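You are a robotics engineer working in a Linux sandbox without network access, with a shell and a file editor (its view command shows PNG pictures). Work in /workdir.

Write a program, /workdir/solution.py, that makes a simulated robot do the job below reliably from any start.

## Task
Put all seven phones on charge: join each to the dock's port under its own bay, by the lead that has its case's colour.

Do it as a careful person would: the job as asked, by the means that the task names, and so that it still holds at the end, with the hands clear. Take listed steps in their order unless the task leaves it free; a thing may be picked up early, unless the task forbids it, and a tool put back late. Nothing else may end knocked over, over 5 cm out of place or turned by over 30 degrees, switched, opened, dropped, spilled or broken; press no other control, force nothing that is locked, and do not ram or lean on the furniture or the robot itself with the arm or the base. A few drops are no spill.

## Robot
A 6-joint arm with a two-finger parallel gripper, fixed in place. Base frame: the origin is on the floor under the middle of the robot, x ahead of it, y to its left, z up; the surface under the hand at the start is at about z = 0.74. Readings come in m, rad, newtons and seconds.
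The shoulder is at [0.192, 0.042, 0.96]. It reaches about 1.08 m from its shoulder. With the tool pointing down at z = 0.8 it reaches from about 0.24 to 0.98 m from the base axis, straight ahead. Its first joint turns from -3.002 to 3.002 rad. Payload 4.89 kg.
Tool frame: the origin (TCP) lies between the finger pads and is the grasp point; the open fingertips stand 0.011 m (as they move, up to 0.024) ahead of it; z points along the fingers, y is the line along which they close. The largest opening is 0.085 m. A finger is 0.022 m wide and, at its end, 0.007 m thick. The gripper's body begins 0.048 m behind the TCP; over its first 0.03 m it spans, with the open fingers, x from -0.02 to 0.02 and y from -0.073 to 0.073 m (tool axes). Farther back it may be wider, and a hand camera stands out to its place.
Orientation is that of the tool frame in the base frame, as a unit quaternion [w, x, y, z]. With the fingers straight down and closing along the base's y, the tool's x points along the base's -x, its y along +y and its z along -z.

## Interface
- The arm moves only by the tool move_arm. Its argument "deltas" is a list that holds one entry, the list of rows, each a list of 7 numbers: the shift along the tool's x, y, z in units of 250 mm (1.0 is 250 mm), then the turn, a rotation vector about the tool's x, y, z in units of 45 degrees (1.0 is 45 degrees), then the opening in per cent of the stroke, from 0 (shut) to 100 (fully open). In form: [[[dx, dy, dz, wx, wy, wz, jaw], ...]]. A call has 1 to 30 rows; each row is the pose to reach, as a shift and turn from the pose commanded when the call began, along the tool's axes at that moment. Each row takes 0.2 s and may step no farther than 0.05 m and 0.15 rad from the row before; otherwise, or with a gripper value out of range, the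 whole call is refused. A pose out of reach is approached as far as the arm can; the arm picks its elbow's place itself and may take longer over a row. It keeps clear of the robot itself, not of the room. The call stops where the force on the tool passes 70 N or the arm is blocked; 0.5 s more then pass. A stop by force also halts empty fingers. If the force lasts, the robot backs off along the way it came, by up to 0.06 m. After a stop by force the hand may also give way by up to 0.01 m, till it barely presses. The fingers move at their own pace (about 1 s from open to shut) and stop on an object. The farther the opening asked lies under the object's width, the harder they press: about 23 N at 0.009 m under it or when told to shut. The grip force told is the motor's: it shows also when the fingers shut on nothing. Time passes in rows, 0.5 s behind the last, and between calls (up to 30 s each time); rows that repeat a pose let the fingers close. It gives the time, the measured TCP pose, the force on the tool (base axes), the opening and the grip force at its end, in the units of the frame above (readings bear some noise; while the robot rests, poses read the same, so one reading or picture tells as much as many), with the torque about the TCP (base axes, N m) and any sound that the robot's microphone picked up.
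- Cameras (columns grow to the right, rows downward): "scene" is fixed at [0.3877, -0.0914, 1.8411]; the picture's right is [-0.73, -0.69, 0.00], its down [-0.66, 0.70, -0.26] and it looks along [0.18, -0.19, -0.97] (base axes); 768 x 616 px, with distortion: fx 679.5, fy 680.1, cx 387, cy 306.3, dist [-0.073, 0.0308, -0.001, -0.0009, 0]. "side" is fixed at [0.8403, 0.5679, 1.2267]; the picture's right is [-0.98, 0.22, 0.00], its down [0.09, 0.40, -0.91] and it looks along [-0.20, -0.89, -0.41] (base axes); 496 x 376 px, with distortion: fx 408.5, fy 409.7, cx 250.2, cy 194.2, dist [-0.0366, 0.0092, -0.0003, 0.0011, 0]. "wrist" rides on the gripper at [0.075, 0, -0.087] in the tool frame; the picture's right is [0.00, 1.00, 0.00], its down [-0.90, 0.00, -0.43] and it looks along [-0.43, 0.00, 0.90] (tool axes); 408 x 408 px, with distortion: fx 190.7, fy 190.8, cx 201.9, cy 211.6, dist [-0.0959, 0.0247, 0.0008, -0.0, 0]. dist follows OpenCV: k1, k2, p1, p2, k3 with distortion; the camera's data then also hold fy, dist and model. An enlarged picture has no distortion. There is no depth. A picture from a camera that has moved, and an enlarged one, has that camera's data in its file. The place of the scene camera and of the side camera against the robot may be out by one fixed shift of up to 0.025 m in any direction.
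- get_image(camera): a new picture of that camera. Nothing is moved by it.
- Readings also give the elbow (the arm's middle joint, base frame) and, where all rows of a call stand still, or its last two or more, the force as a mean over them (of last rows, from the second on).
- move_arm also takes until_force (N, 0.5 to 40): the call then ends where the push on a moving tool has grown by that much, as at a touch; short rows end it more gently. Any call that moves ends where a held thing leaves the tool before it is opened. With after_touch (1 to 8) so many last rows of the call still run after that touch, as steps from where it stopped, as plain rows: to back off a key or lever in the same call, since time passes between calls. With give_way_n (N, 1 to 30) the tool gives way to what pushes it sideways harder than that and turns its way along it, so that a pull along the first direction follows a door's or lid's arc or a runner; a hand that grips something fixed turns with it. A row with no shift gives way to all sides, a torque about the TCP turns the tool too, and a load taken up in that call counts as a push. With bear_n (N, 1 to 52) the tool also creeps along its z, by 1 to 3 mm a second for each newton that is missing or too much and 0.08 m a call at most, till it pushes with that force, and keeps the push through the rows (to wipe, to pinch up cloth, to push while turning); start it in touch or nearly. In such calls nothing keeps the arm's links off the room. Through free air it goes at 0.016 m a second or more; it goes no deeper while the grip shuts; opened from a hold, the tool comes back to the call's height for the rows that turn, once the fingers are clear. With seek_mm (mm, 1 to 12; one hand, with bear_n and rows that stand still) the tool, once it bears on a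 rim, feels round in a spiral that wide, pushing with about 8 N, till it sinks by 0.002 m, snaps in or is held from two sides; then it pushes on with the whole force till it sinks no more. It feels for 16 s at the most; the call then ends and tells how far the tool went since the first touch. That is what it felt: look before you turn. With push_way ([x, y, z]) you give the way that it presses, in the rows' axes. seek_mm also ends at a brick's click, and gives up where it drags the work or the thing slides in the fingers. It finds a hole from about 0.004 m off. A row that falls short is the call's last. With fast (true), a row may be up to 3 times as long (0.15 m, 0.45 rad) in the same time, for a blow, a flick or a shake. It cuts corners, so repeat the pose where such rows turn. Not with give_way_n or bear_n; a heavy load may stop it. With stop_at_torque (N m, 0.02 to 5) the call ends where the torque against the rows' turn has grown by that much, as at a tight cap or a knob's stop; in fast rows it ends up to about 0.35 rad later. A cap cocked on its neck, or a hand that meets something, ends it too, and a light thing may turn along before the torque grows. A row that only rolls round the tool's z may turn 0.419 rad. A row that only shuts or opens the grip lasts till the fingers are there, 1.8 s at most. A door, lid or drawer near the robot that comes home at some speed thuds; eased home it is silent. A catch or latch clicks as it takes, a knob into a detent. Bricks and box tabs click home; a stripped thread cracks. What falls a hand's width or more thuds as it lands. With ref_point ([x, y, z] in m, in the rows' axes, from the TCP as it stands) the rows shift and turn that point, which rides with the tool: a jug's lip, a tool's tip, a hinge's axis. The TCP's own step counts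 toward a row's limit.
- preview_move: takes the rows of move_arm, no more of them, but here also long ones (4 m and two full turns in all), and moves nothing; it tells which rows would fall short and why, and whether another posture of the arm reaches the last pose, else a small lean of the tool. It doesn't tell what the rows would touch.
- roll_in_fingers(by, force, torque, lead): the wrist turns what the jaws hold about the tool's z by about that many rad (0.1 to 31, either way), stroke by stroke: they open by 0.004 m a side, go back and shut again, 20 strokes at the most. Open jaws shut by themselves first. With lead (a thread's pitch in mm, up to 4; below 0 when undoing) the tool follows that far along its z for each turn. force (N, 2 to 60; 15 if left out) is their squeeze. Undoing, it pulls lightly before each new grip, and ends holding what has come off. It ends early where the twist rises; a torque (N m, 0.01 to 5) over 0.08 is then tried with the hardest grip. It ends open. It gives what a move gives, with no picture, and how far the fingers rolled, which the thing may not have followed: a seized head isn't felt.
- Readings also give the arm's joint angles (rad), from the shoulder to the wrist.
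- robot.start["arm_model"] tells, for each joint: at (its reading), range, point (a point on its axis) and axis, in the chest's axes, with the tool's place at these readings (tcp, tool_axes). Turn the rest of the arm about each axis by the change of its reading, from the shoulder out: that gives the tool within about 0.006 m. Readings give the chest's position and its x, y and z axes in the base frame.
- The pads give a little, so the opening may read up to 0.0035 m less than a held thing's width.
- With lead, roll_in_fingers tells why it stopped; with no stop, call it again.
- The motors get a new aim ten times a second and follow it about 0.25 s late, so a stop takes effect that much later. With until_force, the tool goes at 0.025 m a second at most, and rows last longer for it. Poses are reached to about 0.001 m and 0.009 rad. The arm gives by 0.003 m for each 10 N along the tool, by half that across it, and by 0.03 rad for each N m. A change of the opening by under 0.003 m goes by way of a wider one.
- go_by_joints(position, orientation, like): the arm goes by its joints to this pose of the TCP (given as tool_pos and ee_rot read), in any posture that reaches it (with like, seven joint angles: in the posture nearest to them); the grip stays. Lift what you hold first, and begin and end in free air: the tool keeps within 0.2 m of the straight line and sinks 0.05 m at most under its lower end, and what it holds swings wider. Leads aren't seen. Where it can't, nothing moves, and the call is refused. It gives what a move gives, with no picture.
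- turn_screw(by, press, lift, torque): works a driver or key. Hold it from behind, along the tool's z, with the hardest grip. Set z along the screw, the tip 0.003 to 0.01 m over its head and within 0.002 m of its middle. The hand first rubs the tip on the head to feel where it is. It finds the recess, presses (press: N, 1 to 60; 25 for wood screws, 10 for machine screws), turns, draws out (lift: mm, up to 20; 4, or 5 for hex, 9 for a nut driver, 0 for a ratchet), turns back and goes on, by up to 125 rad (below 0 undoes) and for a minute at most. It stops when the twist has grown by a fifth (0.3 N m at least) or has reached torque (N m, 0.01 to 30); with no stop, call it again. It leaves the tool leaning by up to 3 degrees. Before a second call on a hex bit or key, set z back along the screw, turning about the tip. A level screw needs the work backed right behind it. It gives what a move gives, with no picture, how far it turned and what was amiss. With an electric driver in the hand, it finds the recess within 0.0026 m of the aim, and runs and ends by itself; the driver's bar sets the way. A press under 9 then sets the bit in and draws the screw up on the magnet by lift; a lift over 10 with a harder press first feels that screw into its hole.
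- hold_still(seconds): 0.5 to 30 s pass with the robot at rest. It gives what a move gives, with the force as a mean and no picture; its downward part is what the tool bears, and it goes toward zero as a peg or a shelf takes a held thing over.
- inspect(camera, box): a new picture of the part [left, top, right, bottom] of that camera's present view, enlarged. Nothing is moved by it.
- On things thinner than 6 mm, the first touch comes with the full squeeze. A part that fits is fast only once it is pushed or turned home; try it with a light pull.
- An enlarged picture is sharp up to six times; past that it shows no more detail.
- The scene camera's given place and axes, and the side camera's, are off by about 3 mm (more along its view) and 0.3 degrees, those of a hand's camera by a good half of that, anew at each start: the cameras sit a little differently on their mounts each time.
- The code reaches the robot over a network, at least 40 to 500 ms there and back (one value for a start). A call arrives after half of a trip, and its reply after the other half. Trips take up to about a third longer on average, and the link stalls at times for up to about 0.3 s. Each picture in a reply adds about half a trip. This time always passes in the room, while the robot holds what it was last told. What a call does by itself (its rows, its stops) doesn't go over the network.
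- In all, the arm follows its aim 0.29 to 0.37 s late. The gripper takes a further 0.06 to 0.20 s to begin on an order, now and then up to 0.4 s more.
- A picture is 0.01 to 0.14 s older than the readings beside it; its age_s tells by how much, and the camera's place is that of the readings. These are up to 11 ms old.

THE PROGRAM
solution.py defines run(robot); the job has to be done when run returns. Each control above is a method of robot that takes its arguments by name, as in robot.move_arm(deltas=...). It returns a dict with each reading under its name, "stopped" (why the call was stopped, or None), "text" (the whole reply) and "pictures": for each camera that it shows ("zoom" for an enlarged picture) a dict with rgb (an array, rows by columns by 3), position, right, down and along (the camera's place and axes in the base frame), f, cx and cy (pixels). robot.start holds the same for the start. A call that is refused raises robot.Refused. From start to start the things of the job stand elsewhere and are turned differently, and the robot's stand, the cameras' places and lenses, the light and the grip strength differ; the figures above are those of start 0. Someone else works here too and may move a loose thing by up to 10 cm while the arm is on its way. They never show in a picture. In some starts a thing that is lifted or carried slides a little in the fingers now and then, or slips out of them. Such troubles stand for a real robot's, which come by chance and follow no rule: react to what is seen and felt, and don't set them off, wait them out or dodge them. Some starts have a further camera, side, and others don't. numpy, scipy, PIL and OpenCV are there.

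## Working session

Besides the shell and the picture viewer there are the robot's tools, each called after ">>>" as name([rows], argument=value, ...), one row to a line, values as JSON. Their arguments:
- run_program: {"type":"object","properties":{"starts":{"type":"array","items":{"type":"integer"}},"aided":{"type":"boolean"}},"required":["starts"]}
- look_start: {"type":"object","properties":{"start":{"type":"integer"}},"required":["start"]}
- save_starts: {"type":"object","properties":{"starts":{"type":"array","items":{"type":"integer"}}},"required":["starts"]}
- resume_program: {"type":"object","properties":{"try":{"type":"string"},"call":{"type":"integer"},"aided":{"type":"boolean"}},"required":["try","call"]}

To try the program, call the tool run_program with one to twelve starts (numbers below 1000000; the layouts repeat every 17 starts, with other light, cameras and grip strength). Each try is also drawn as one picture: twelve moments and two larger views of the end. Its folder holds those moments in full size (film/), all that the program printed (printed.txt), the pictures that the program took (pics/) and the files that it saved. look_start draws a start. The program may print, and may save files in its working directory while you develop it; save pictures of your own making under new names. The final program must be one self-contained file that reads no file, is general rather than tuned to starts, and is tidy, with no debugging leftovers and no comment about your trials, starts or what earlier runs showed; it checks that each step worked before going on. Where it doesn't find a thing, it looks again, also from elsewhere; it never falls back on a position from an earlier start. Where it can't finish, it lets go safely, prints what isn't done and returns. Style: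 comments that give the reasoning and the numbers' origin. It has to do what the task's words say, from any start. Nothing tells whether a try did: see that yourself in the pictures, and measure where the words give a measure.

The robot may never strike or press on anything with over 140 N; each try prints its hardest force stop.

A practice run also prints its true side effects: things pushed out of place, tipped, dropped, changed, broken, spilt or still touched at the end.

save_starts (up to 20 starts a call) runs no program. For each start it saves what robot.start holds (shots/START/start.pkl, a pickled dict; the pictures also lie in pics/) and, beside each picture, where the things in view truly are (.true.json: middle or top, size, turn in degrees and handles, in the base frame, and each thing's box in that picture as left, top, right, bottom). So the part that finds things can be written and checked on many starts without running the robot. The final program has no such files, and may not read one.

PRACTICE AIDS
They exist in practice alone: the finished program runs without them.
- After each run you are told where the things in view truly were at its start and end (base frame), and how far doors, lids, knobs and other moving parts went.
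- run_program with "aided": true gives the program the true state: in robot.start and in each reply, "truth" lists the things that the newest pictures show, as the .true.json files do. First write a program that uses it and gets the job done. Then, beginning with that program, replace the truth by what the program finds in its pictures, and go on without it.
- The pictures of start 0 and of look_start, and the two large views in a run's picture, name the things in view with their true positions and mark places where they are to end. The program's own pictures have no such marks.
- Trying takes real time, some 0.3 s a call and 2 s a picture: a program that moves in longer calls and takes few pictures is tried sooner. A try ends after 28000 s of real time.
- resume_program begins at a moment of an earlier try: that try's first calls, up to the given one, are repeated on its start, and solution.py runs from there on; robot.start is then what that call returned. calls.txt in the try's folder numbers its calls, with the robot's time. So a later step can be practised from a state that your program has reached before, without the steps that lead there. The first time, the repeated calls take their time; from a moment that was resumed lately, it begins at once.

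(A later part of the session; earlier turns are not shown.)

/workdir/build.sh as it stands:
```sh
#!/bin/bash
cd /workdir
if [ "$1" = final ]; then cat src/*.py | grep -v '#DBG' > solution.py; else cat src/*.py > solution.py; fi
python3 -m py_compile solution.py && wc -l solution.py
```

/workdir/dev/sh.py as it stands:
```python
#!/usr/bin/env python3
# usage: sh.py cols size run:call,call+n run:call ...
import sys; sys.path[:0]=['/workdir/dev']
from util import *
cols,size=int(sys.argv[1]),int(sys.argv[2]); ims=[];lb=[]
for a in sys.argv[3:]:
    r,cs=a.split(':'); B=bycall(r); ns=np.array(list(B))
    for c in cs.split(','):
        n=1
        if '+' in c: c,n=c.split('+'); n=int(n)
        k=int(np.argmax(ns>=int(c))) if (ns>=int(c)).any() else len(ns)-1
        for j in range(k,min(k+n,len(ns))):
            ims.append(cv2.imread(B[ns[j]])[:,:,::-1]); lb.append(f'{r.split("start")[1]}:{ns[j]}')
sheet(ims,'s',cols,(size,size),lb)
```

>>> run_program(starts=[2,19,36,274,3,4,5,8,12])

```text
start 2: the program ran to its end; ended at 742 s after 281 calls; force stops 0; side effects: none; picture: runs/035_start2/film.png
truly, at the start (base frame, m): green charging lead middle [0.611, -0.112, 0.742]; green wide plug middle [0.632, -0.213, 0.744], turned -156.0 degrees; green small plug middle [0.672, -0.195, 0.743], turned -156.0 degrees; orange charging lead middle [0.77, -0.077, 0.742]; orange wide plug middle [0.865, -0.117, 0.744], turned -101.0 degrees; orange small plug middle [0.873, -0.074, 0.743], turned -101.0 degrees; purple charging lead middle [0.679, -0.166, 0.742]; purple wide plug middle [0.71, -0.261, 0.744], turned -105.0 degrees; purple small plug middle [0.721, -0.218, 0.743], turned -105.0 degrees; white charging lead middle [0.473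, -0.289, 0.742]; white wide plug middle [0.564, -0.338, 0.744], turned -106.0 degrees; white small plug middle [0.576, -0.295, 0.743], turned -106.0 degrees; red charging lead middle [0.604, -0.248, 0.742]; red wide plug middle [0.63, -0.348, 0.744], turned -153.0 degrees; red small plug middle [0.669, -0.328, 0.743], turned -153.0 degrees; blue charging lead middle [0.374, -0.623, 0.742]
truly, at the end (base frame, m): green charging lead middle [0.807, -0.094, 0.764]; green wide plug middle [0.862, -0.178, 0.764], turned -135.0 degrees; green small plug middle [0.883, -0.155, 0.799], turned -135.0 degrees; orange charging lead middle [0.744, -0.157, 0.764]; orange wide plug middle [0.8, -0.24, 0.764], turned -135.0 degrees; orange small plug middle [0.82, -0.218, 0.799], turned -135.0 degrees; purple charging lead middle [0.748, -0.206, 0.773]; purple wide plug middle [0.738, -0.302, 0.764], turned -135.0 degrees; purple small plug middle [0.758, -0.28, 0.799], turned -135.0 degrees; white charging lead middle [0.473, -0.289, 0.742]; white wide plug middle [0.564, -0.338, 0.744], turned -106.0 degrees; white small plug middle [0.576, -0.295, 0.743], turned -106.0 degrees; red charging lead middle [0.191, -0.645, 0.742]; red wide plug middle [0.238, -0.738, 0.744], turned -132.0 degrees; red small plug middle [0.287, -0.693, 0.743], turned -137.0 degrees; blue charging lead middle [0.374, -0.623, 0.742]
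Not done: dbg
959 47 {'calls': 281, 'upto': 2}

start 19: the program ran to its end; ended at 860 s after 289 calls; force stops 0; side effects: none; picture: runs/035_start19/film.png
truly, at the start (base frame, m): green charging lead middle [0.611, -0.112, 0.742]; green wide plug middle [0.632, -0.213, 0.744], turned -156.0 degrees; green small plug middle [0.672, -0.195, 0.743], turned -156.0 degrees; orange charging lead middle [0.77, -0.077, 0.742]; orange wide plug middle [0.865, -0.117, 0.744], turned -101.0 degrees; orange small plug middle [0.873, -0.074, 0.743], turned -101.0 degrees; purple charging lead middle [0.679, -0.166, 0.742]; purple wide plug middle [0.71, -0.261, 0.744], turned -105.0 degrees; purple small plug middle [0.721, -0.218, 0.743], turned -105.0 degrees; white charging lead middle [0.473, -0.289, 0.742]; white wide plug middle [0.564, -0.338, 0.744], turned -106.0 degrees; white small plug middle [0.576, -0.295, 0.743], turned -106.0 degrees; red charging lead middle [0.604, -0.248, 0.742]; red wide plug middle [0.63, -0.348, 0.744], turned -153.0 degrees; red small plug middle [0.669, -0.328, 0.743], turned -153.0 degrees; blue charging lead middle [0.374, -0.623, 0.742]
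truly, at the end (base frame, m): green charging lead middle [0.808, -0.094, 0.764]; green wide plug middle [0.862, -0.178, 0.764], turned -135.0 degrees; green small plug middle [0.883, -0.155, 0.799], turned -135.0 degrees; orange charging lead middle [0.745, -0.156, 0.765]; orange wide plug middle [0.8, -0.24, 0.764], turned -135.0 degrees; orange small plug middle [0.82, -0.217, 0.799], turned -135.0 degrees; purple charging lead middle [0.749, -0.206, 0.773]; purple wide plug middle [0.738, -0.302, 0.764], turned -135.0 degrees; purple small plug middle [0.758, -0.28, 0.799], turned -135.0 degrees; white charging lead middle [0.473, -0.289, 0.742]; white wide plug middle [0.564, -0.338, 0.744], turned -106.0 degrees; white small plug middle [0.576, -0.295, 0.743], turned -106.0 degrees; red charging lead middle [0.192, -0.643, 0.742]; red wide plug middle [0.24, -0.735, 0.744], turned -131.0 degrees; red small plug middle [0.286, -0.692, 0.743], turned -138.0 degrees; blue charging lead middle [0.374, -0.623, 0.742]
Not done: dbg
1047 46 {'calls': 289, 'upto': 2}

start 36: the program ran to its end; ended at 770 s after 290 calls; force stops 0; side effects: none; picture: runs/035_start36/film.png
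truly, at the start (base frame, m): green charging lead middle [0.611, -0.112, 0.742]; green wide plug middle [0.632, -0.213, 0.744], turned -156.0 degrees; green small plug middle [0.672, -0.195, 0.743], turned -156.0 degrees; orange charging lead middle [0.77, -0.076, 0.742]; orange wide plug middle [0.865, -0.117, 0.744], turned -101.0 degrees; orange small plug middle [0.873, -0.073, 0.743], turned -101.0 degrees; purple charging lead middle [0.679, -0.166, 0.742]; purple wide plug middle [0.71, -0.261, 0.744], turned -105.0 degrees; purple small plug middle [0.721, -0.218, 0.743], turned -105.0 degrees; white charging lead middle [0.473, -0.288, 0.742]; white wide plug middle [0.564, -0.337, 0.744], turned -106.0 degrees; white small plug middle [0.576, -0.295, 0.743], turned -106.0 degrees; red charging lead middle [0.604, -0.248, 0.742]; red wide plug middle [0.63, -0.348, 0.744], turned -153.0 degrees; red small plug middle [0.669, -0.328, 0.743], turned -153.0 degrees; blue charging lead middle [0.374, -0.623, 0.742]
truly, at the end (base frame, m): green charging lead middle [0.809, -0.092, 0.764]; green wide plug middle [0.862, -0.177, 0.764], turned -135.0 degrees; green small plug middle [0.882, -0.155, 0.799], turned -135.0 degrees; orange charging lead middle [0.745, -0.156, 0.764]; orange wide plug middle [0.8, -0.24, 0.764], turned -135.0 degrees; orange small plug middle [0.82, -0.218, 0.799], turned -135.0 degrees; purple charging lead middle [0.746, -0.206, 0.771]; purple wide plug middle [0.738, -0.302, 0.764], turned -135.0 degrees; purple small plug middle [0.758, -0.28, 0.799], turned -135.0 degrees; white charging lead middle [0.482, -0.297, 0.742]; white wide plug middle [0.527, -0.394, 0.744], turned -134.0 degrees; white small plug middle [0.579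, -0.341, 0.743], turned -135.0 degrees; red charging lead middle [0.191, -0.643, 0.742]; red wide plug middle [0.239, -0.737, 0.744], turned -133.0 degrees; red small plug middle [0.285, -0.692, 0.743], turned -138.0 degrees; blue charging lead middle [0.374, -0.623, 0.742]
Not done: dbg
974 47 {'calls': 290, 'upto': 2}

start 274: the program ran to its end; ended at 930 s after 343 calls; force stops 0; side effects: none; picture: runs/035_start274/film.png
truly, at the start (base frame, m): green charging lead middle [0.611, -0.112, 0.742]; green wide plug middle [0.632, -0.213, 0.744], turned -156.0 degrees; green small plug middle [0.672, -0.195, 0.743], turned -156.0 degrees; orange charging lead middle [0.77, -0.077, 0.742]; orange wide plug middle [0.865, -0.117, 0.744], turned -101.0 degrees; orange small plug middle [0.873, -0.074, 0.743], turned -101.0 degrees; purple charging lead middle [0.679, -0.166, 0.742]; purple wide plug middle [0.71, -0.261, 0.744], turned -105.0 degrees; purple small plug middle [0.721, -0.218, 0.743], turned -105.0 degrees; white charging lead middle [0.473, -0.289, 0.742]; white wide plug middle [0.564, -0.338, 0.744], turned -106.0 degrees; white small plug middle [0.576, -0.295, 0.743], turned -106.0 degrees; red charging lead middle [0.604, -0.248, 0.742]; red wide plug middle [0.63, -0.348, 0.744], turned -153.0 degrees; red small plug middle [0.669, -0.328, 0.743], turned -153.0 degrees; blue charging lead middle [0.374, -0.623, 0.742]
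truly, at the end (base frame, m): green charging lead middle [0.807, -0.094, 0.764]; green wide plug middle [0.862, -0.178, 0.764], turned -135.0 degrees; green small plug middle [0.882, -0.155, 0.799], turned -135.0 degrees; orange charging lead middle [0.745, -0.156, 0.764]; orange wide plug middle [0.8, -0.24, 0.764], turned -135.0 degrees; orange small plug middle [0.82, -0.218, 0.799], turned -135.0 degrees; purple charging lead middle [0.751, -0.23, 0.776]; purple wide plug middle [0.738, -0.302, 0.765], turned -135.0 degrees; purple small plug middle [0.758, -0.28, 0.799], turned -135.0 degrees; white charging lead middle [0.473, -0.289, 0.742]; white wide plug middle [0.564, -0.338, 0.744], turned -106.0 degrees; white small plug middle [0.576, -0.295, 0.743], turned -106.0 degrees; red charging lead middle [0.189, -0.644, 0.742]; red wide plug middle [0.23, -0.74, 0.744], turned -135.0 degrees; red small plug middle [0.281, -0.698, 0.743], turned -140.0 degrees; blue charging lead middle [0.374, -0.623, 0.742]
Not done: dbg
1180 55 {'calls': 343, 'upto': 2}

start 3: the program ran to its end; ended at 643 s after 236 calls; force stops 0; side effects: none; picture: runs/035_start3/film.png
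truly, at the start (base frame, m): green charging lead middle [0.487, -0.12, 0.742]; green wide plug middle [0.535, -0.215, 0.744], turned -144.0 degrees; green small plug middle [0.558, -0.187, 0.743], turned -147.0 degrees; orange charging lead middle [0.693, -0.014, 0.742]; orange wide plug middle [0.748, -0.101, 0.744], turned -136.0 degrees; orange small plug middle [0.779, -0.07, 0.743], turned -136.0 degrees; purple charging lead middle [0.577, -0.128, 0.742]; purple wide plug middle [0.628, -0.218, 0.744], turned -139.0 degrees; purple small plug middle [0.661, -0.189, 0.743], turned -139.0 degrees; white charging lead middle [0.366, -0.266, 0.742]; white wide plug middle [0.408, -0.361, 0.744], turned -144.0 degrees; white small plug middle [0.443, -0.334, 0.743], turned -144.0 degrees; red charging lead middle [0.458, -0.196, 0.742]; red wide plug middle [0.496, -0.29, 0.744], turned -148.0 degrees; red small plug middle [0.516, -0.279, 0.743], turned -154.0 degrees; blue charging lead middle [0.198, -0.514, 0.742]
truly, at the end (base frame, m): green charging lead middle [0.666, -0.094, 0.764]; green wide plug middle [0.721, -0.178, 0.764], turned -135.0 degrees; green small plug middle [0.742, -0.154, 0.799], turned -135.0 degrees; orange charging lead middle [0.604, -0.155, 0.764]; orange wide plug middle [0.659, -0.24, 0.764], turned -135.0 degrees; orange small plug middle [0.679, -0.217, 0.799], turned -135.0 degrees; purple charging lead middle [0.538, -0.221, 0.765]; purple wide plug middle [0.596, -0.302, 0.764], turned -135.0 degrees; purple small plug middle [0.617, -0.279, 0.799], turned -135.0 degrees; white charging lead middle [0.366, -0.266, 0.742]; white wide plug middle [0.408, -0.361, 0.744], turned -144.0 degrees; white small plug middle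 [0.443, -0.334, 0.743], turned -144.0 degrees; red charging lead middle [0.691, 0.047, 0.742]; red wide plug middle [0.745, -0.044, 0.744], turned -132.0 degrees; red small plug middle [0.782, -0.001, 0.743], turned -137.0 degrees; blue charging lead middle [0.198, -0.514, 0.742]
Not done: dbg
838 39 {'calls': 236, 'upto': 2}

start 4: the program ran to its end; ended at 674 s after 251 calls; force stops 0; side effects: none; picture: runs/035_start4/film.png
truly, at the start (base frame, m): green charging lead middle [0.619, -0.219, 0.742]; green wide plug middle [0.675, -0.308, 0.744], turned -139.0 degrees; green small plug middle [0.704, -0.276, 0.743], turned -135.0 degrees; orange charging lead middle [0.731, -0.108, 0.742]; orange wide plug middle [0.821, -0.159, 0.744], turned -107.0 degrees; orange small plug middle [0.834, -0.116, 0.743], turned -107.0 degrees; purple charging lead middle [0.647, -0.204, 0.744]; purple wide plug middle [0.755, -0.242, 0.744], turned -103.0 degrees; purple small plug middle [0.739, -0.177, 0.743], turned -95.0 degrees; white charging lead middle [0.46, -0.338, 0.742]; white wide plug middle [0.533, -0.411, 0.744], turned -123.0 degrees; white small plug middle [0.557, -0.374, 0.743], turned -123.0 degrees; red charging lead middle [0.512, -0.231, 0.742]; red wide plug middle [0.591, -0.298, 0.744], turned -118.0 degrees; red small plug middle [0.611, -0.259, 0.743], turned -118.0 degrees; blue charging lead middle [0.338, -0.557, 0.742]
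truly, at the end (base frame, m): green charging lead middle [0.779, -0.124, 0.764]; green wide plug middle [0.827, -0.213, 0.764], turned -135.0 degrees; green small plug middle [0.847, -0.19, 0.799], turned -135.0 degrees; orange charging lead middle [0.708, -0.193, 0.765]; orange wide plug middle [0.765, -0.275, 0.764], turned -135.0 degrees; orange small plug middle [0.785, -0.252, 0.799], turned -135.0 degrees; purple charging lead middle [0.647, -0.254, 0.766]; purple wide plug middle [0.703, -0.337, 0.764], turned -135.0 degrees; purple small plug middle [0.723, -0.315, 0.799], turned -135.0 degrees; white charging lead middle [0.46, -0.338, 0.742]; white wide plug middle [0.533, -0.411, 0.744], turned -123.0 degrees; white small plug middle [0.557, -0.374, 0.743], turned -123.0 degrees; red charging lead middle [0.795, 0.012, 0.742]; red wide plug middle [0.845, -0.08, 0.744], turned -131.0 degrees; red small plug middle [0.89, -0.033, 0.743], turned -137.0 degrees; blue charging lead middle [0.338, -0.557, 0.742]
Not done: dbg
856 41 {'calls': 251, 'upto': 2}

start 5: the program ran to its end; ended at 575 s after 224 calls; force stops 0; side effects: none; picture: runs/035_start5/film.png
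truly, at the start (base frame, m): green charging lead middle [0.554, -0.104, 0.743]; green wide plug middle [0.565, -0.209, 0.744], turned -167.0 degrees; green small plug middle [0.592, -0.194, 0.744], turned -171.0 degrees; orange charging lead middle [0.811, -0.037, 0.742]; orange wide plug middle [0.88, -0.114, 0.744], turned -126.0 degrees; orange small plug middle [0.906, -0.078, 0.743], turned -126.0 degrees; purple charging lead middle [0.621, -0.139, 0.744]; purple wide plug middle [0.655, -0.236, 0.744], turned -151.0 degrees; purple small plug middle [0.693, -0.214, 0.743], turned -149.0 degrees; white charging lead middle [0.468, -0.295, 0.742]; white wide plug middle [0.497, -0.394, 0.744], turned -151.0 degrees; white small plug middle [0.536, -0.372, 0.743], turned -151.0 degrees; red charging lead middle [0.518, -0.213, 0.742]; red wide plug middle [0.578, -0.286, 0.744], turned -143.0 degrees; red small plug middle [0.613, -0.259, 0.743], turned -143.0 degrees; blue charging lead middle [0.317, -0.476, 0.742]
truly, at the end (base frame, m): green charging lead middle [0.736, -0.094, 0.763]; green wide plug middle [0.791, -0.178, 0.764], turned -135.0 degrees; green small plug middle [0.812, -0.155, 0.799], turned -135.0 degrees; orange charging lead middle [0.673, -0.157, 0.765]; orange wide plug middle [0.729, -0.24, 0.764], turned -135.0 degrees; orange small plug middle [0.749, -0.218, 0.799], turned -135.0 degrees; purple charging lead middle [0.609, -0.221, 0.765]; purple wide plug middle [0.667, -0.302, 0.764], turned -135.0 degrees; purple small plug middle [0.687, -0.28, 0.799], turned -135.0 degrees; white charging lead middle [0.454, -0.306, 0.742]; white wide plug middle [0.491, -0.401, 0.744], turned -139.0 degrees; white small plug middle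 [0.533, -0.376, 0.743], turned -146.0 degrees; red charging lead middle [0.161, -0.599, 0.742]; red wide plug middle [0.208, -0.691, 0.744], turned -152.0 degrees; red small plug middle [0.259, -0.634, 0.743], turned -151.0 degrees; blue charging lead middle [0.313, -0.48, 0.742]
Not done: dbg
764 36 {'calls': 224, 'upto': 2}

start 8: the program ran to its end; ended at 743 s after 275 calls; force stops 0; side effects: none; picture: runs/035_start8/film.png
truly, at the start (base frame, m): green charging lead middle [0.685, -0.202, 0.742]; green wide plug middle [0.757, -0.275, 0.744], turned -123.0 degrees; green small plug middle [0.781, -0.239, 0.743], turned -123.0 degrees; orange charging lead middle [0.927, -0.097, 0.742]; orange wide plug middle [1.015, -0.152, 0.744], turned -110.0 degrees; orange small plug middle [1.03, -0.111, 0.743], turned -110.0 degrees; purple charging lead middle [0.749, -0.093, 0.742]; purple wide plug middle [0.802, -0.182, 0.744], turned -137.0 degrees; purple small plug middle [0.834, -0.152, 0.743], turned -137.0 degrees; white charging lead middle [0.517, -0.29, 0.742]; white wide plug middle [0.588, -0.364, 0.744], turned -124.0 degrees; white small plug middle [0.613, -0.328, 0.743], turned -124.0 degrees; red charging lead middle [0.617, -0.293, 0.742]; red wide plug middle [0.68, -0.377, 0.744], turned -125.0 degrees; red small plug middle [0.706, -0.341, 0.743], turned -125.0 degrees; blue charging lead middle [0.392, -0.499, 0.742]
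truly, at the end (base frame, m): green charging lead middle [0.842, -0.129, 0.764]; green wide plug middle [0.898, -0.213, 0.764], turned -135.0 degrees; green small plug middle [0.918, -0.191, 0.799], turned -135.0 degrees; orange charging lead middle [0.784, -0.188, 0.767]; orange wide plug middle [0.836, -0.275, 0.764], turned -135.0 degrees; orange small plug middle [0.856, -0.253, 0.799], turned -135.0 degrees; purple charging lead middle [0.717, -0.254, 0.765]; purple wide plug middle [0.774, -0.337, 0.764], turned -135.0 degrees; purple small plug middle [0.794, -0.315, 0.799], turned -135.0 degrees; white charging lead middle [0.517, -0.29, 0.742]; white wide plug middle [0.588, -0.364, 0.744], turned -124.0 degrees; white small plug middle [0.613, -0.328, 0.743], turned -124.0 degrees; red charging lead middle [0.297, -0.608, 0.742]; red wide plug middle [0.343, -0.704, 0.744], turned -126.0 degrees; red small plug middle [0.393, -0.653, 0.743], turned -130.0 degrees; blue charging lead middle [0.392, -0.499, 0.742]
Not done: dbg
944 49 {'calls': 275, 'upto': 2}

start 12: the program ran to its end; ended at 619 s after 239 calls; force stops 0; side effects: none; picture: runs/035_start12/film.png
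truly, at the start (base frame, m): green charging lead middle [0.484, -0.24, 0.742]; green wide plug middle [0.552, -0.318, 0.744], turned -126.0 degrees; green small plug middle [0.578, -0.282, 0.743], turned -126.0 degrees; orange charging lead middle [0.613, -0.135, 0.742]; orange wide plug middle [0.699, -0.192, 0.744], turned -111.0 degrees; orange small plug middle [0.715, -0.151, 0.743], turned -111.0 degrees; purple charging lead middle [0.605, -0.242, 0.742]; purple wide plug middle [0.686, -0.307, 0.744], turned -117.0 degrees; purple small plug middle [0.705, -0.268, 0.743], turned -117.0 degrees; white charging lead middle [0.351, -0.422, 0.742]; white wide plug middle [0.445, -0.464, 0.744], turned -102.0 degrees; white small plug middle [0.454, -0.421, 0.743], turned -102.0 degrees; red charging lead middle [0.444, -0.342, 0.742]; red wide plug middle [0.521, -0.412, 0.744], turned -120.0 degrees; red small plug middle [0.542, -0.373, 0.743], turned -120.0 degrees; blue charging lead middle [0.249, -0.568, 0.742]
truly, at the end (base frame, m): green charging lead middle [0.701, -0.2, 0.764]; green wide plug middle [0.756, -0.284, 0.764], turned -135.0 degrees; green small plug middle [0.776, -0.261, 0.799], turned -135.0 degrees; orange charging lead middle [0.637, -0.263, 0.765]; orange wide plug middle [0.694, -0.346, 0.764], turned -135.0 degrees; orange small plug middle [0.714, -0.324, 0.799], turned -135.0 degrees; purple charging lead middle [0.576, -0.325, 0.765]; purple wide plug middle [0.632, -0.408, 0.764], turned -135.0 degrees; purple small plug middle [0.652, -0.386, 0.799], turned -135.0 degrees; white charging lead middle [0.351, -0.422, 0.742]; white wide plug middle [0.445, -0.464, 0.744], turned -102.0 degrees; white small plug middle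 [0.454, -0.421, 0.743], turned -102.0 degrees; red charging lead middle [0.724, -0.061, 0.742]; red wide plug middle [0.768, -0.157, 0.744], turned -135.0 degrees; red small plug middle [0.817, -0.111, 0.743], turned -140.0 degrees; blue charging lead middle [0.249, -0.568, 0.742]
Not done: dbg
797 39 {'calls': 239, 'upto': 2}
```

```bash
cd /workdir && for r in runs/035_start*; do echo "== $r"; grep -E "PIN|DRAW|draw|UNPLUG|RELAY|laid|    > |EXAM|BRUSH" $r/log.txt | awk '/PIN/{f=1} f' | cut -c1-120; done
```

```text
== runs/035_start12
[110]     > PIN [-89.96 161.74   5.  ] -77
[122] RELAY 1 for 1 from [-229.03  252.32] to 136 under [] 385 False
[134]   laid [-89. -30.   0.] [-92.  40.   0.] 385 [-32.  40.] v0
[156] RELAY 4 for 2 from [-253.24  -47.31] to 370 under [] 385 True
[171]   laid [-92. -38.   0.] [-92.  29.  -6.] 381 [-38.  33.] v0
[171] RELAY 2 for 2 from [-220.37 -464.45] to 48 under [] 385 True
[187]   laid [-93. -40.  -4.] [-91.  34.  -3.] 385 [-41.  37.] v0
[192]     > PIN [-70.6  77.4   5. ] -53
[204] RELAY 2 for 2 from [-230.38  128.96] to 48 under [] 385 False
[216]   laid [-94. -45.  -5.] [-90.  31.  -5.] 385 [-49.  36.] v0
== runs/035_start19
[112]     > PIN [-80.87 169.1    5.  ] -52
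[124] RELAY 1 for 1 from [-234.93  235.75] to 136 under [] 385 False
[136]   laid [-94. -41.  -2.] [-91.  37.  -3.] 385 [-44.  38.] v0
[145]     > stopped in row 3: it sank and bears again, or is held from two sides; the commanded pose is now the measured
[160] RELAY 4 for 2 from [-207.13   22.11] to -570 under [] 385 False
[175]   laid [-57. -32.   1.] [-57.  34.  -1.] 381 [-33.  35.] v0
[175] RELAY 2 for 2 from [-268.61 -274.59] to 48 under [] 381 True
[189]   laid [-111.  -61.   27.] [-123.    2.   38.] 381 [-77.  27.] v-22
[189] RELAY 2 for 2 from [-257.33   44.25] to 48 under [] 381 False
[201]   laid [-112.  -37.   33.] [-124.   38.   46.] 385 [-54.  55.] v-22
[214]     > PIN small
[221] UNPLUG 2 wide
[225]     > None | pop | [ 0.1  0.3 -0.2] []
[238] DRAW 2 51 389
[243]   draw [-102.26   66.23] [-102.26  -13.77]
[254] RELAY 2 for 2 from [-175.59   97.27] to 48 under [] 385 False
[266]   laid [-101.  -38.    9.] [-125.   35.   38.] 381 [-44.  55.] v-22
== runs/035_start2
[112]     > PIN [-70.03 145.34   5.  ] -73
[116]     > None | thud | [ 0.3  0.2 -0.1] []
[123] RELAY 1 for 1 from [-223.02  233.94] to 136 under [] 385 False
[135]   laid [-96. -46.  -5.] [-92.  43.   1.] 385 [-47.  44.] v0
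[157] RELAY 4 for 2 from [-206.71   23.03] to -570 under [] 389 False
[172]   laid [-54. -34.   3.] [-55.  34.  -0.] 385 [-36.  35.] v0
[172] RELAY 2 for 2 from [-266.44 -273.45] to 48 under [] 381 True
[186]   laid [-113.  -60.   28.] [-124.    6.   37.] 381 [-75.  32.] v-19
[186] RELAY 2 for 2 from [-257.98   47.22] to 48 under [] 381 False
[198]   laid [-112.  -30.   45.] [-125.   32.   47.] 385 [-52.  50.] v-19
[211]     > PIN small
[211] UNPLUG 2 wide
[215]     > None | pop | [-0.1  0.1 -0.1] []
[228] DRAW 2 51 385
[233]   draw [-104.96   63.01] [-104.96  -16.99]
[244] RELAY 2 for 2 from [-199.17   75.67] to 48 under [] 385 False
[256]   laid [-101.  -36.   19.] [-126.   30.   39.] 385 [-47.  52.] v-19
== runs/035_start274
[111]     > PIN [-87.48 154.01   5.  ] -63
[122] RELAY 1 for 1 from [-233.24  233.68] to 136 under [] 385 False
[134]   laid [-89. -33.  -2.] [-89.  36.  -0.] 385 [-36.  38.] v0
[156] RELAY 4 for 2 from [-206.65   23.22] to -570 under [] 385 False
[171]   laid [-60. -42.  -5.] [-52.  27.  -2.] 385 [-45.  30.] v0
[171] RELAY 2 for 2 from [-264.87 -275.5 ] to 48 under [] 385 True
[185]   laid [-113.  -64.   28.] [-124.    8.   38.] 381 [-80.  32.] v-21
[185] RELAY 2 for 2 from [-256.75   45.4 ] to 48 under [] 381 False
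[197]   laid [-115.  -39.   36.] [-127.   27.   44.] 385 [-57.  51.] v-21
[210]     > PIN small
[217] UNPLUG 2 wide
[221]     > None | pop | [-0.5 -0.5 -0.3] []
[234] DRAW 2 36 389
[248] DRAW 2 54 385
[253]   draw [-97.79  74.39] [-118.49   -2.88]
[264] RELAY 2 for 2 from [-154.88  120.05] to 48 under [] 385 False
[276]   laid [-105.  -40.   11.] [-126.   29.   39.] 381 [-47.  50.] v-21
[289] UNPLUG 2 wide
[293]     > None | pop | [-0.4  0.4  0.4] []
[306] RELAY 2 for 2 from [-193.83  122.59] to 33 under [] 381 False
[318]   laid [-100.  -35.   16.] [-124.   33.   38.] 381 [-45.  53.] v-21
== runs/035_start3
[107]     > PIN [-81.3  155.75   5.  ] -55
[118] RELAY 1 for 1 from [-227.88  243.43] to 136 under [] 385 False
[130]   laid [-92. -38.  -3.] [-93.  40.   2.] 385 [-41.  41.] v0
[152] RELAY 4 for 2 from [-246.08   55.31] to 370 under [] 385 False
[167]   laid [-89. -26.   1.] [-93.  33.   0.] 381 [-30.  33.] v0
[168] RELAY 2 for 2 from [-220.1  -498.96] to 48 under [] 385 True
[184]   laid [-87. -28.   7.] [-91.  31.  -1.] 385 [-32.  35.] v0
[189]     > PIN [-78.31  80.33   5.  ] -76
[201] RELAY 2 for 2 from [-223.69  155.1 ] to 48 under [] 385 False
[213]   laid [-89. -30.  -6.] [-94.  29.  -6.] 381 [-31.  36.] v0
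== runs/035_start36
[112]     > PIN [-86.41 144.37   5.  ] -62
[123] RELAY 1 for 1 from [-227.93  240.37] to 136 under [] 385 False
[135]   laid [-93. -42.   0.] [-90.  34.  -3.] 385 [-42.  37.] v0
[157] RELAY 4 for 2 from [-206.74   22.08] to -570 under [] 385 False
[172]   laid [-57. -34.   0.] [-54.  33.  -2.] 385 [-34.  34.] v0
[172] RELAY 2 for 2 from [-255.24 -241.05] to 48 under [] 385 True
[187]   laid [-117.  -46.   38.] [-164.   53.   69.] 381 [-66.  63.] v0
[187] RELAY 2 for 2 from [-274.33   21.09] to 48 under [] 381 False
[199]   laid [-112.  -56.   36.] [-130.   19.   37.] 381 [-75.  40.] v0
[212]     > PIN small
[212] UNPLUG 2 wide
[216]     > None | pop | [-0.2  0.3 -0.3] []
[229] RELAY 2 for 2 from [-204.8   134.29] to 48 under [] 385 False
[241]   laid [-111.  -56.   31.] [-127.   18.   43.] 381 [-73.  38.] v0
[241] RELAY 2 for 2 from [-258.36   45.2 ] to 48 under [] 381 False
[253]   laid [-115.  -57.   43.] [-128.   28.   48.] 385 [-78.  42.] v0
[253] RELAY 3 for 2 from [-263.75 -152.4 ] to -120 under [] 381 True
[265]   laid [-95. -36.   0.] [-95.  38.   1.] 381 [-36.  41.] v0
== runs/035_start4
[108]     > PIN [-72.74 158.1    5.  ] -80
[120] DRAW 1 39 385
[125]   draw [-99.74 167.22] [-79.04  89.95]
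[136] RELAY 1 for 1 from [-214.12  144.82] to 136 under [] 385 False
[148]   laid [-87. -30.  -5.] [-94.  39.  -1.] 385 [-34.  41.] v0
[170] RELAY 4 for 2 from [-284.05  -21.05] to 370 under [] 381 True
[184]   laid [-93. -33.   0.] [-94.  34.  -5.] 381 [-34.  36.] v0
[184] RELAY 2 for 2 from [-241.41 -524.01] to 48 under [] 385 True
[199]   laid [-87. -37.  -5.] [-99.  30.  -6.] 385 [-41.  40.] v0
[204]     > PIN [-83.66  78.9    5.  ] -72
[216] RELAY 2 for 2 from [-236.49  144.5 ] to 48 under [] 381 False
[228]   laid [-84. -30.  -5.] [-99.  24. -11.] 385 [-35.  39.] v0
== runs/035_start5
[97]     > PIN [-81.53 157.13   5.  ] -61
[109] RELAY 1 for 1 from [-231.17  236.1 ] to 136 under [] 385 False
[121]   laid [-95. -38.   0.] [-94.  37.  -3.] 385 [-38.  39.] v0
[143] RELAY 4 for 2 from [-243.96    8.24] to -520 under [] 385 False
[158]   laid [-60. -22. -20.] [-64.  57.  -6.] 385 [-29.  62.] v13
[158] RELAY 2 for 2 from [ -27.1  -426.03] to 48 under [] 385 True
[172]   laid [-88. -39.   3.] [-94.  34.   0.] 385 [-40.  35.] v0
[177]     > PIN [-78.36  66.05   5.  ] -79
[189] RELAY 2 for 2 from [-221.68  154.33] to 48 under [] 385 False
[201]   laid [-91. -36.  -9.] [-95.  37.  -1.] 385 [-39.  40.] v0
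== runs/035_start8
[116]     > PIN [-73.13 143.27   5.  ] -59
[120]     > None | thud | [ 0.2  0.  -0.1] []
[127] RELAY 1 for 1 from [-203.76  236.5 ] to 136 under [] 405 True
[139]   laid [-63.  11.  -5.] [-131.  -59.  -18.] 385 [-62.  48.] v0
[139] RELAY 1 for 1 from [-236.27  177.72] to 136 under [] 385 True
[152]   laid [-93. -43.  -5.] [-97.  18. -13.] 385 [-46.  43.] v-16
[161]     > stopped in row 3: it sank and bears again, or is held from two sides; the commanded pose is now the measured
[174]     > stopped in row 3: it sank and bears again, or is held from two sides; the commanded pose is now the measured
[178] RELAY 4 for 2 from [-218.13  -26.37] to -470 under [] 381 False
[193]   laid [-54. -37.   5.] [-56.  33.   1.] 385 [-41.  33.] v0
[193] RELAY 2 for 2 from [-218.05 -590.13] to 48 under [] 385 True
[208]   laid [-87. -24.   2.] [-89.  32.  -2.] 385 [-28.  36.] v0
[213]     > PIN [-83.18  43.71   5.  ] -77
[224] DRAW 2 36 385
[229]   draw [-96.93  67.04] [-96.93 -12.96]
[240] RELAY 2 for 2 from [-194.26  101.33] to 48 under [] 385 False
[252]   laid [-90. -25.   0.] [-95.  40.  -1.] 381 [-29.  41.] v0
```

```bash
cd /workdir && awk '/^\[27[6-9]\]|^\[28[0-9]\]|^\[3[1-4][0-9]\]/' runs/035_start274/log.txt | cut -c1-110; for s in 2 19 36; do echo == $s; awk '/PLUG 2 small/{n++} n>=2' runs/035_start$s/log.txt | cut -c1-100; done; python3 dev/sh.py 5 380 035_start274:230,236,244,250,260,262,274,285,287,289,325,329,331,340 
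```

```text
[276]   laid [-105.  -40.   11.] [-126.   29.   39.] 381 [-47.  50.] v-21
[276] PLUG 2 wide [-104.53    8.05]
[278]   plug 0.92 [np.float64(0.72)] [-105.36   10.82] 27
[278]   room -4 0.0
[280]   down [-0.35 -0.11  0.43]
[281]   grip 0.0163 5
[283]   push [ 8.7   0.64 -0.08] [-11.31  -0.     1.8 ] snap 0.0163
[287]   seat 2 wide 0.92 [0.8 0.4]
[287]   seat 2 small -0.06 [-11.   2.]
[287] PLUG 2 small [-89.9   94.51]
[289]   plug 0.82 [np.float64(0.7)] [-59.3   94.04] 26
[289]   room -6 0.173
[289]   room -10 0.203
[289]   room -1 0.152
[289]   room -14 0.213
[289]   room 3 0.163
[289]   room 6 0.163
[289]   room -18 0.148
[289]   room -22 0.132
[289]   room 10 0.102
[289]   room -26 0.187
[289]   room 15 0.07
[289]   room -30 0.163
[289]   room 19 0.058
[289]   room 22 0.042
[289]   room -34 0.122
[289]   room -38 0.09
[289]   room 27 0.017
[289]   room 31 0.005
[289]   room 35 0.003
[289]   room 38 0.05
[289]   room 0 0.152
[289]   room -11 0.217
[289]   room 5 0.17
[289]   room -16 0.177
[289]   room 10 0.108
[289]   room 15 0.065
[289]   room -24 0.17
[289]   room -28 0.145
[289]   room -32 0.103
[289]   room -36 0.088
[289] UNPLUG 2 wide
[310]   down [-1.76  1.56 -0.07]
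[311]   pinch 0.0028
[318]   laid [-100.  -35.   16.] [-124.   33.   38.] 381 [-45.  53.] v-21
[318] PLUG 2 wide [-99.94  -1.65]
[320]   plug 0.92 [np.float64(0.72)] [-101.76    0.74] 31
[320]   room -4 0.0
[322]   down [-0.03 -0.14  0.4 ]
[323]   grip 0.0162 5
[325]   push [ 8.51  0.71 -0.88] [ 0.92  0.07 -4.2 ] snap 0.0162
[329]   seat 2 wide 0.92 [1.  0.8]
[329]   seat 2 small -0.33 [-11.  -2.]
[329] PLUG 2 small [-89.33  84.47]
[331]   plug 0.82 [np.float64(0.69)] [-64.15  82.66] 16
[331]   room -6 0.123
[331]   room -10 0.123
[331]   room -1 0.16
[331]   room -14 0.102
[331]   room 3 0.212
[331]   room 6 0.205
[331]   room -18 0.058
[331]   room -22 0.023
[333]   down [-0.46 -1.27  0.24]
[335]   slid -16 [ 0.84 -0.91  1.8 ]
[336]   grip 0.0124 5
[338]   push [ 3.63  0.33 -0.65] [-2.26 -0.57 -2.  ] snap 0.0124
[342]   seat 2 wide 0.9 [0.6 0.4]
[342]   seat 2 small 0.82 [ 1.  -0.8]
== 2
== 19
== 36
```

View /workdir/v/s.png

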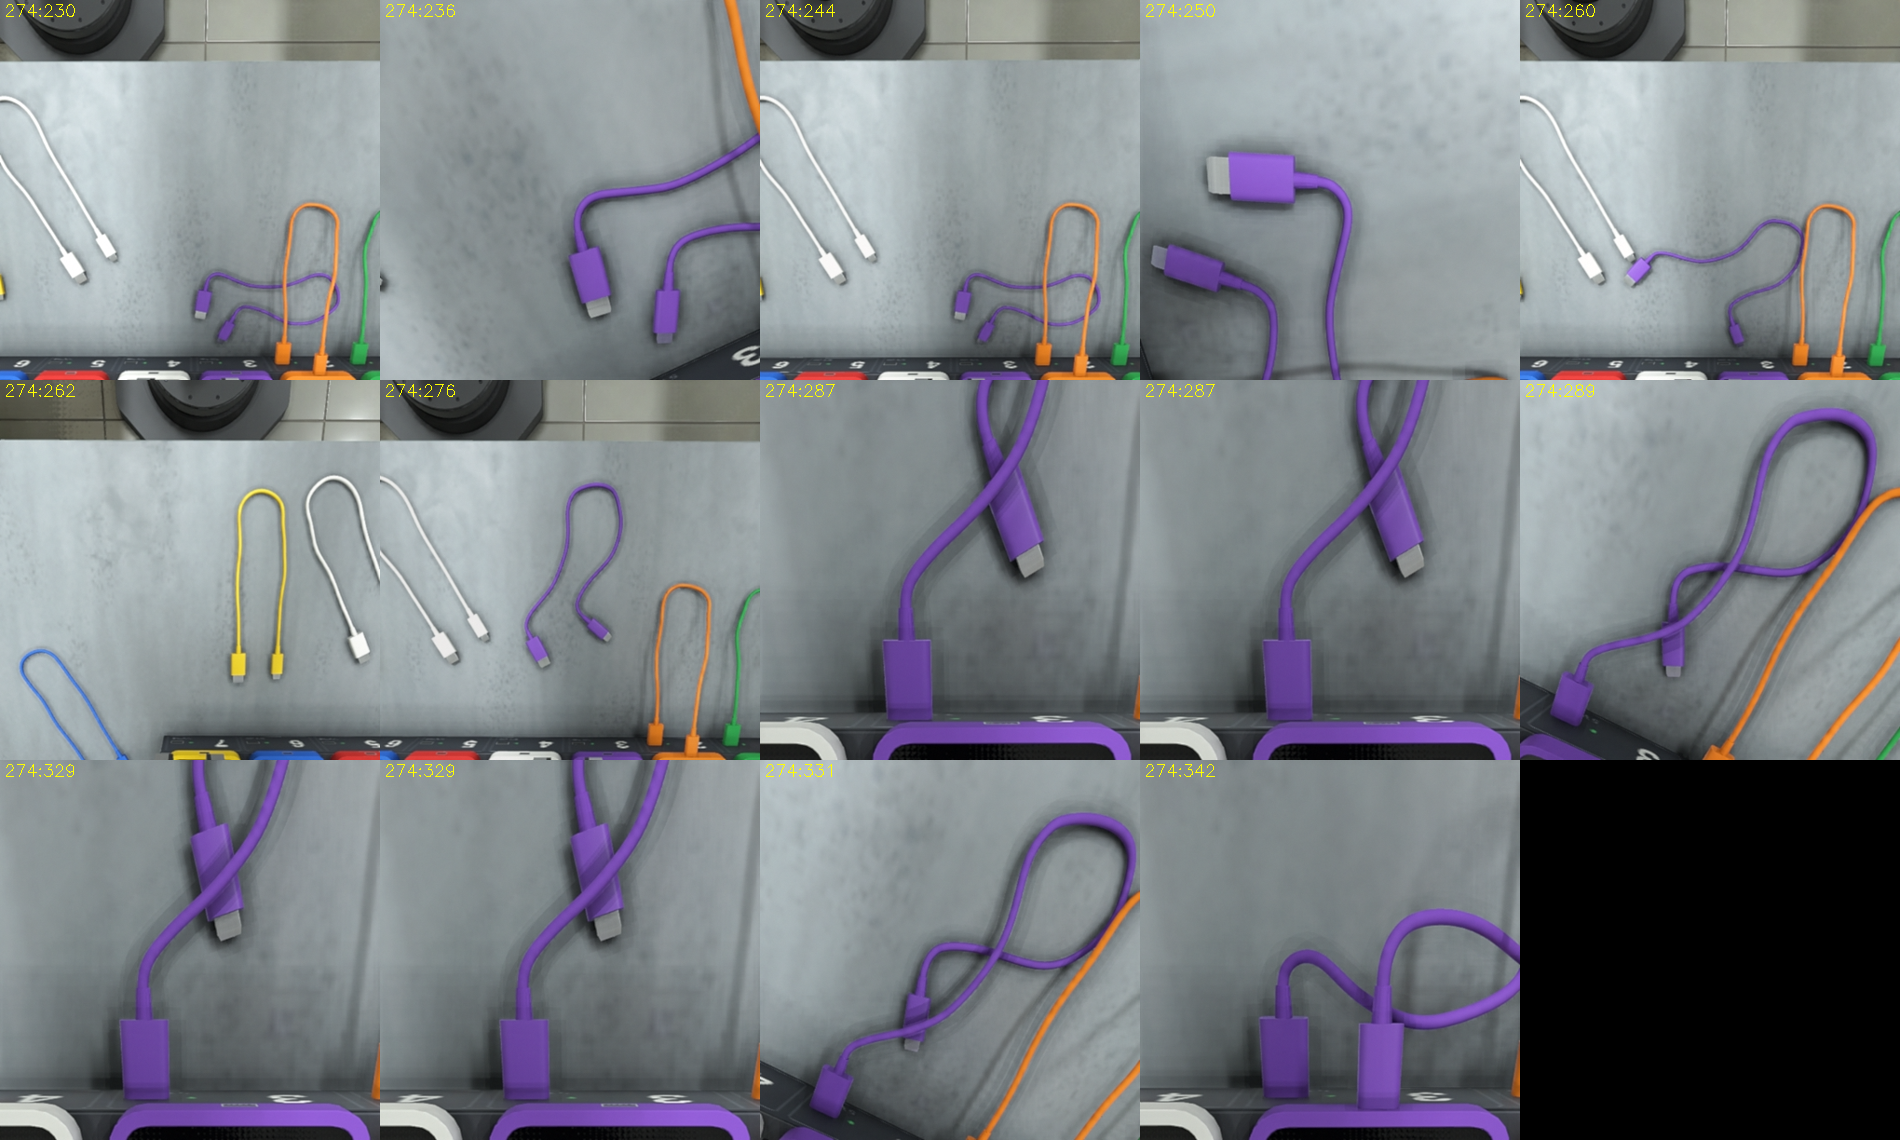

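```bash
cd /workdir && echo 'def stress(job): pass  #DBG' > src/z_stress.py && ./build.sh && rm -rf src_035 && cp -r src src_035
```

```text
1594 solution.py
```

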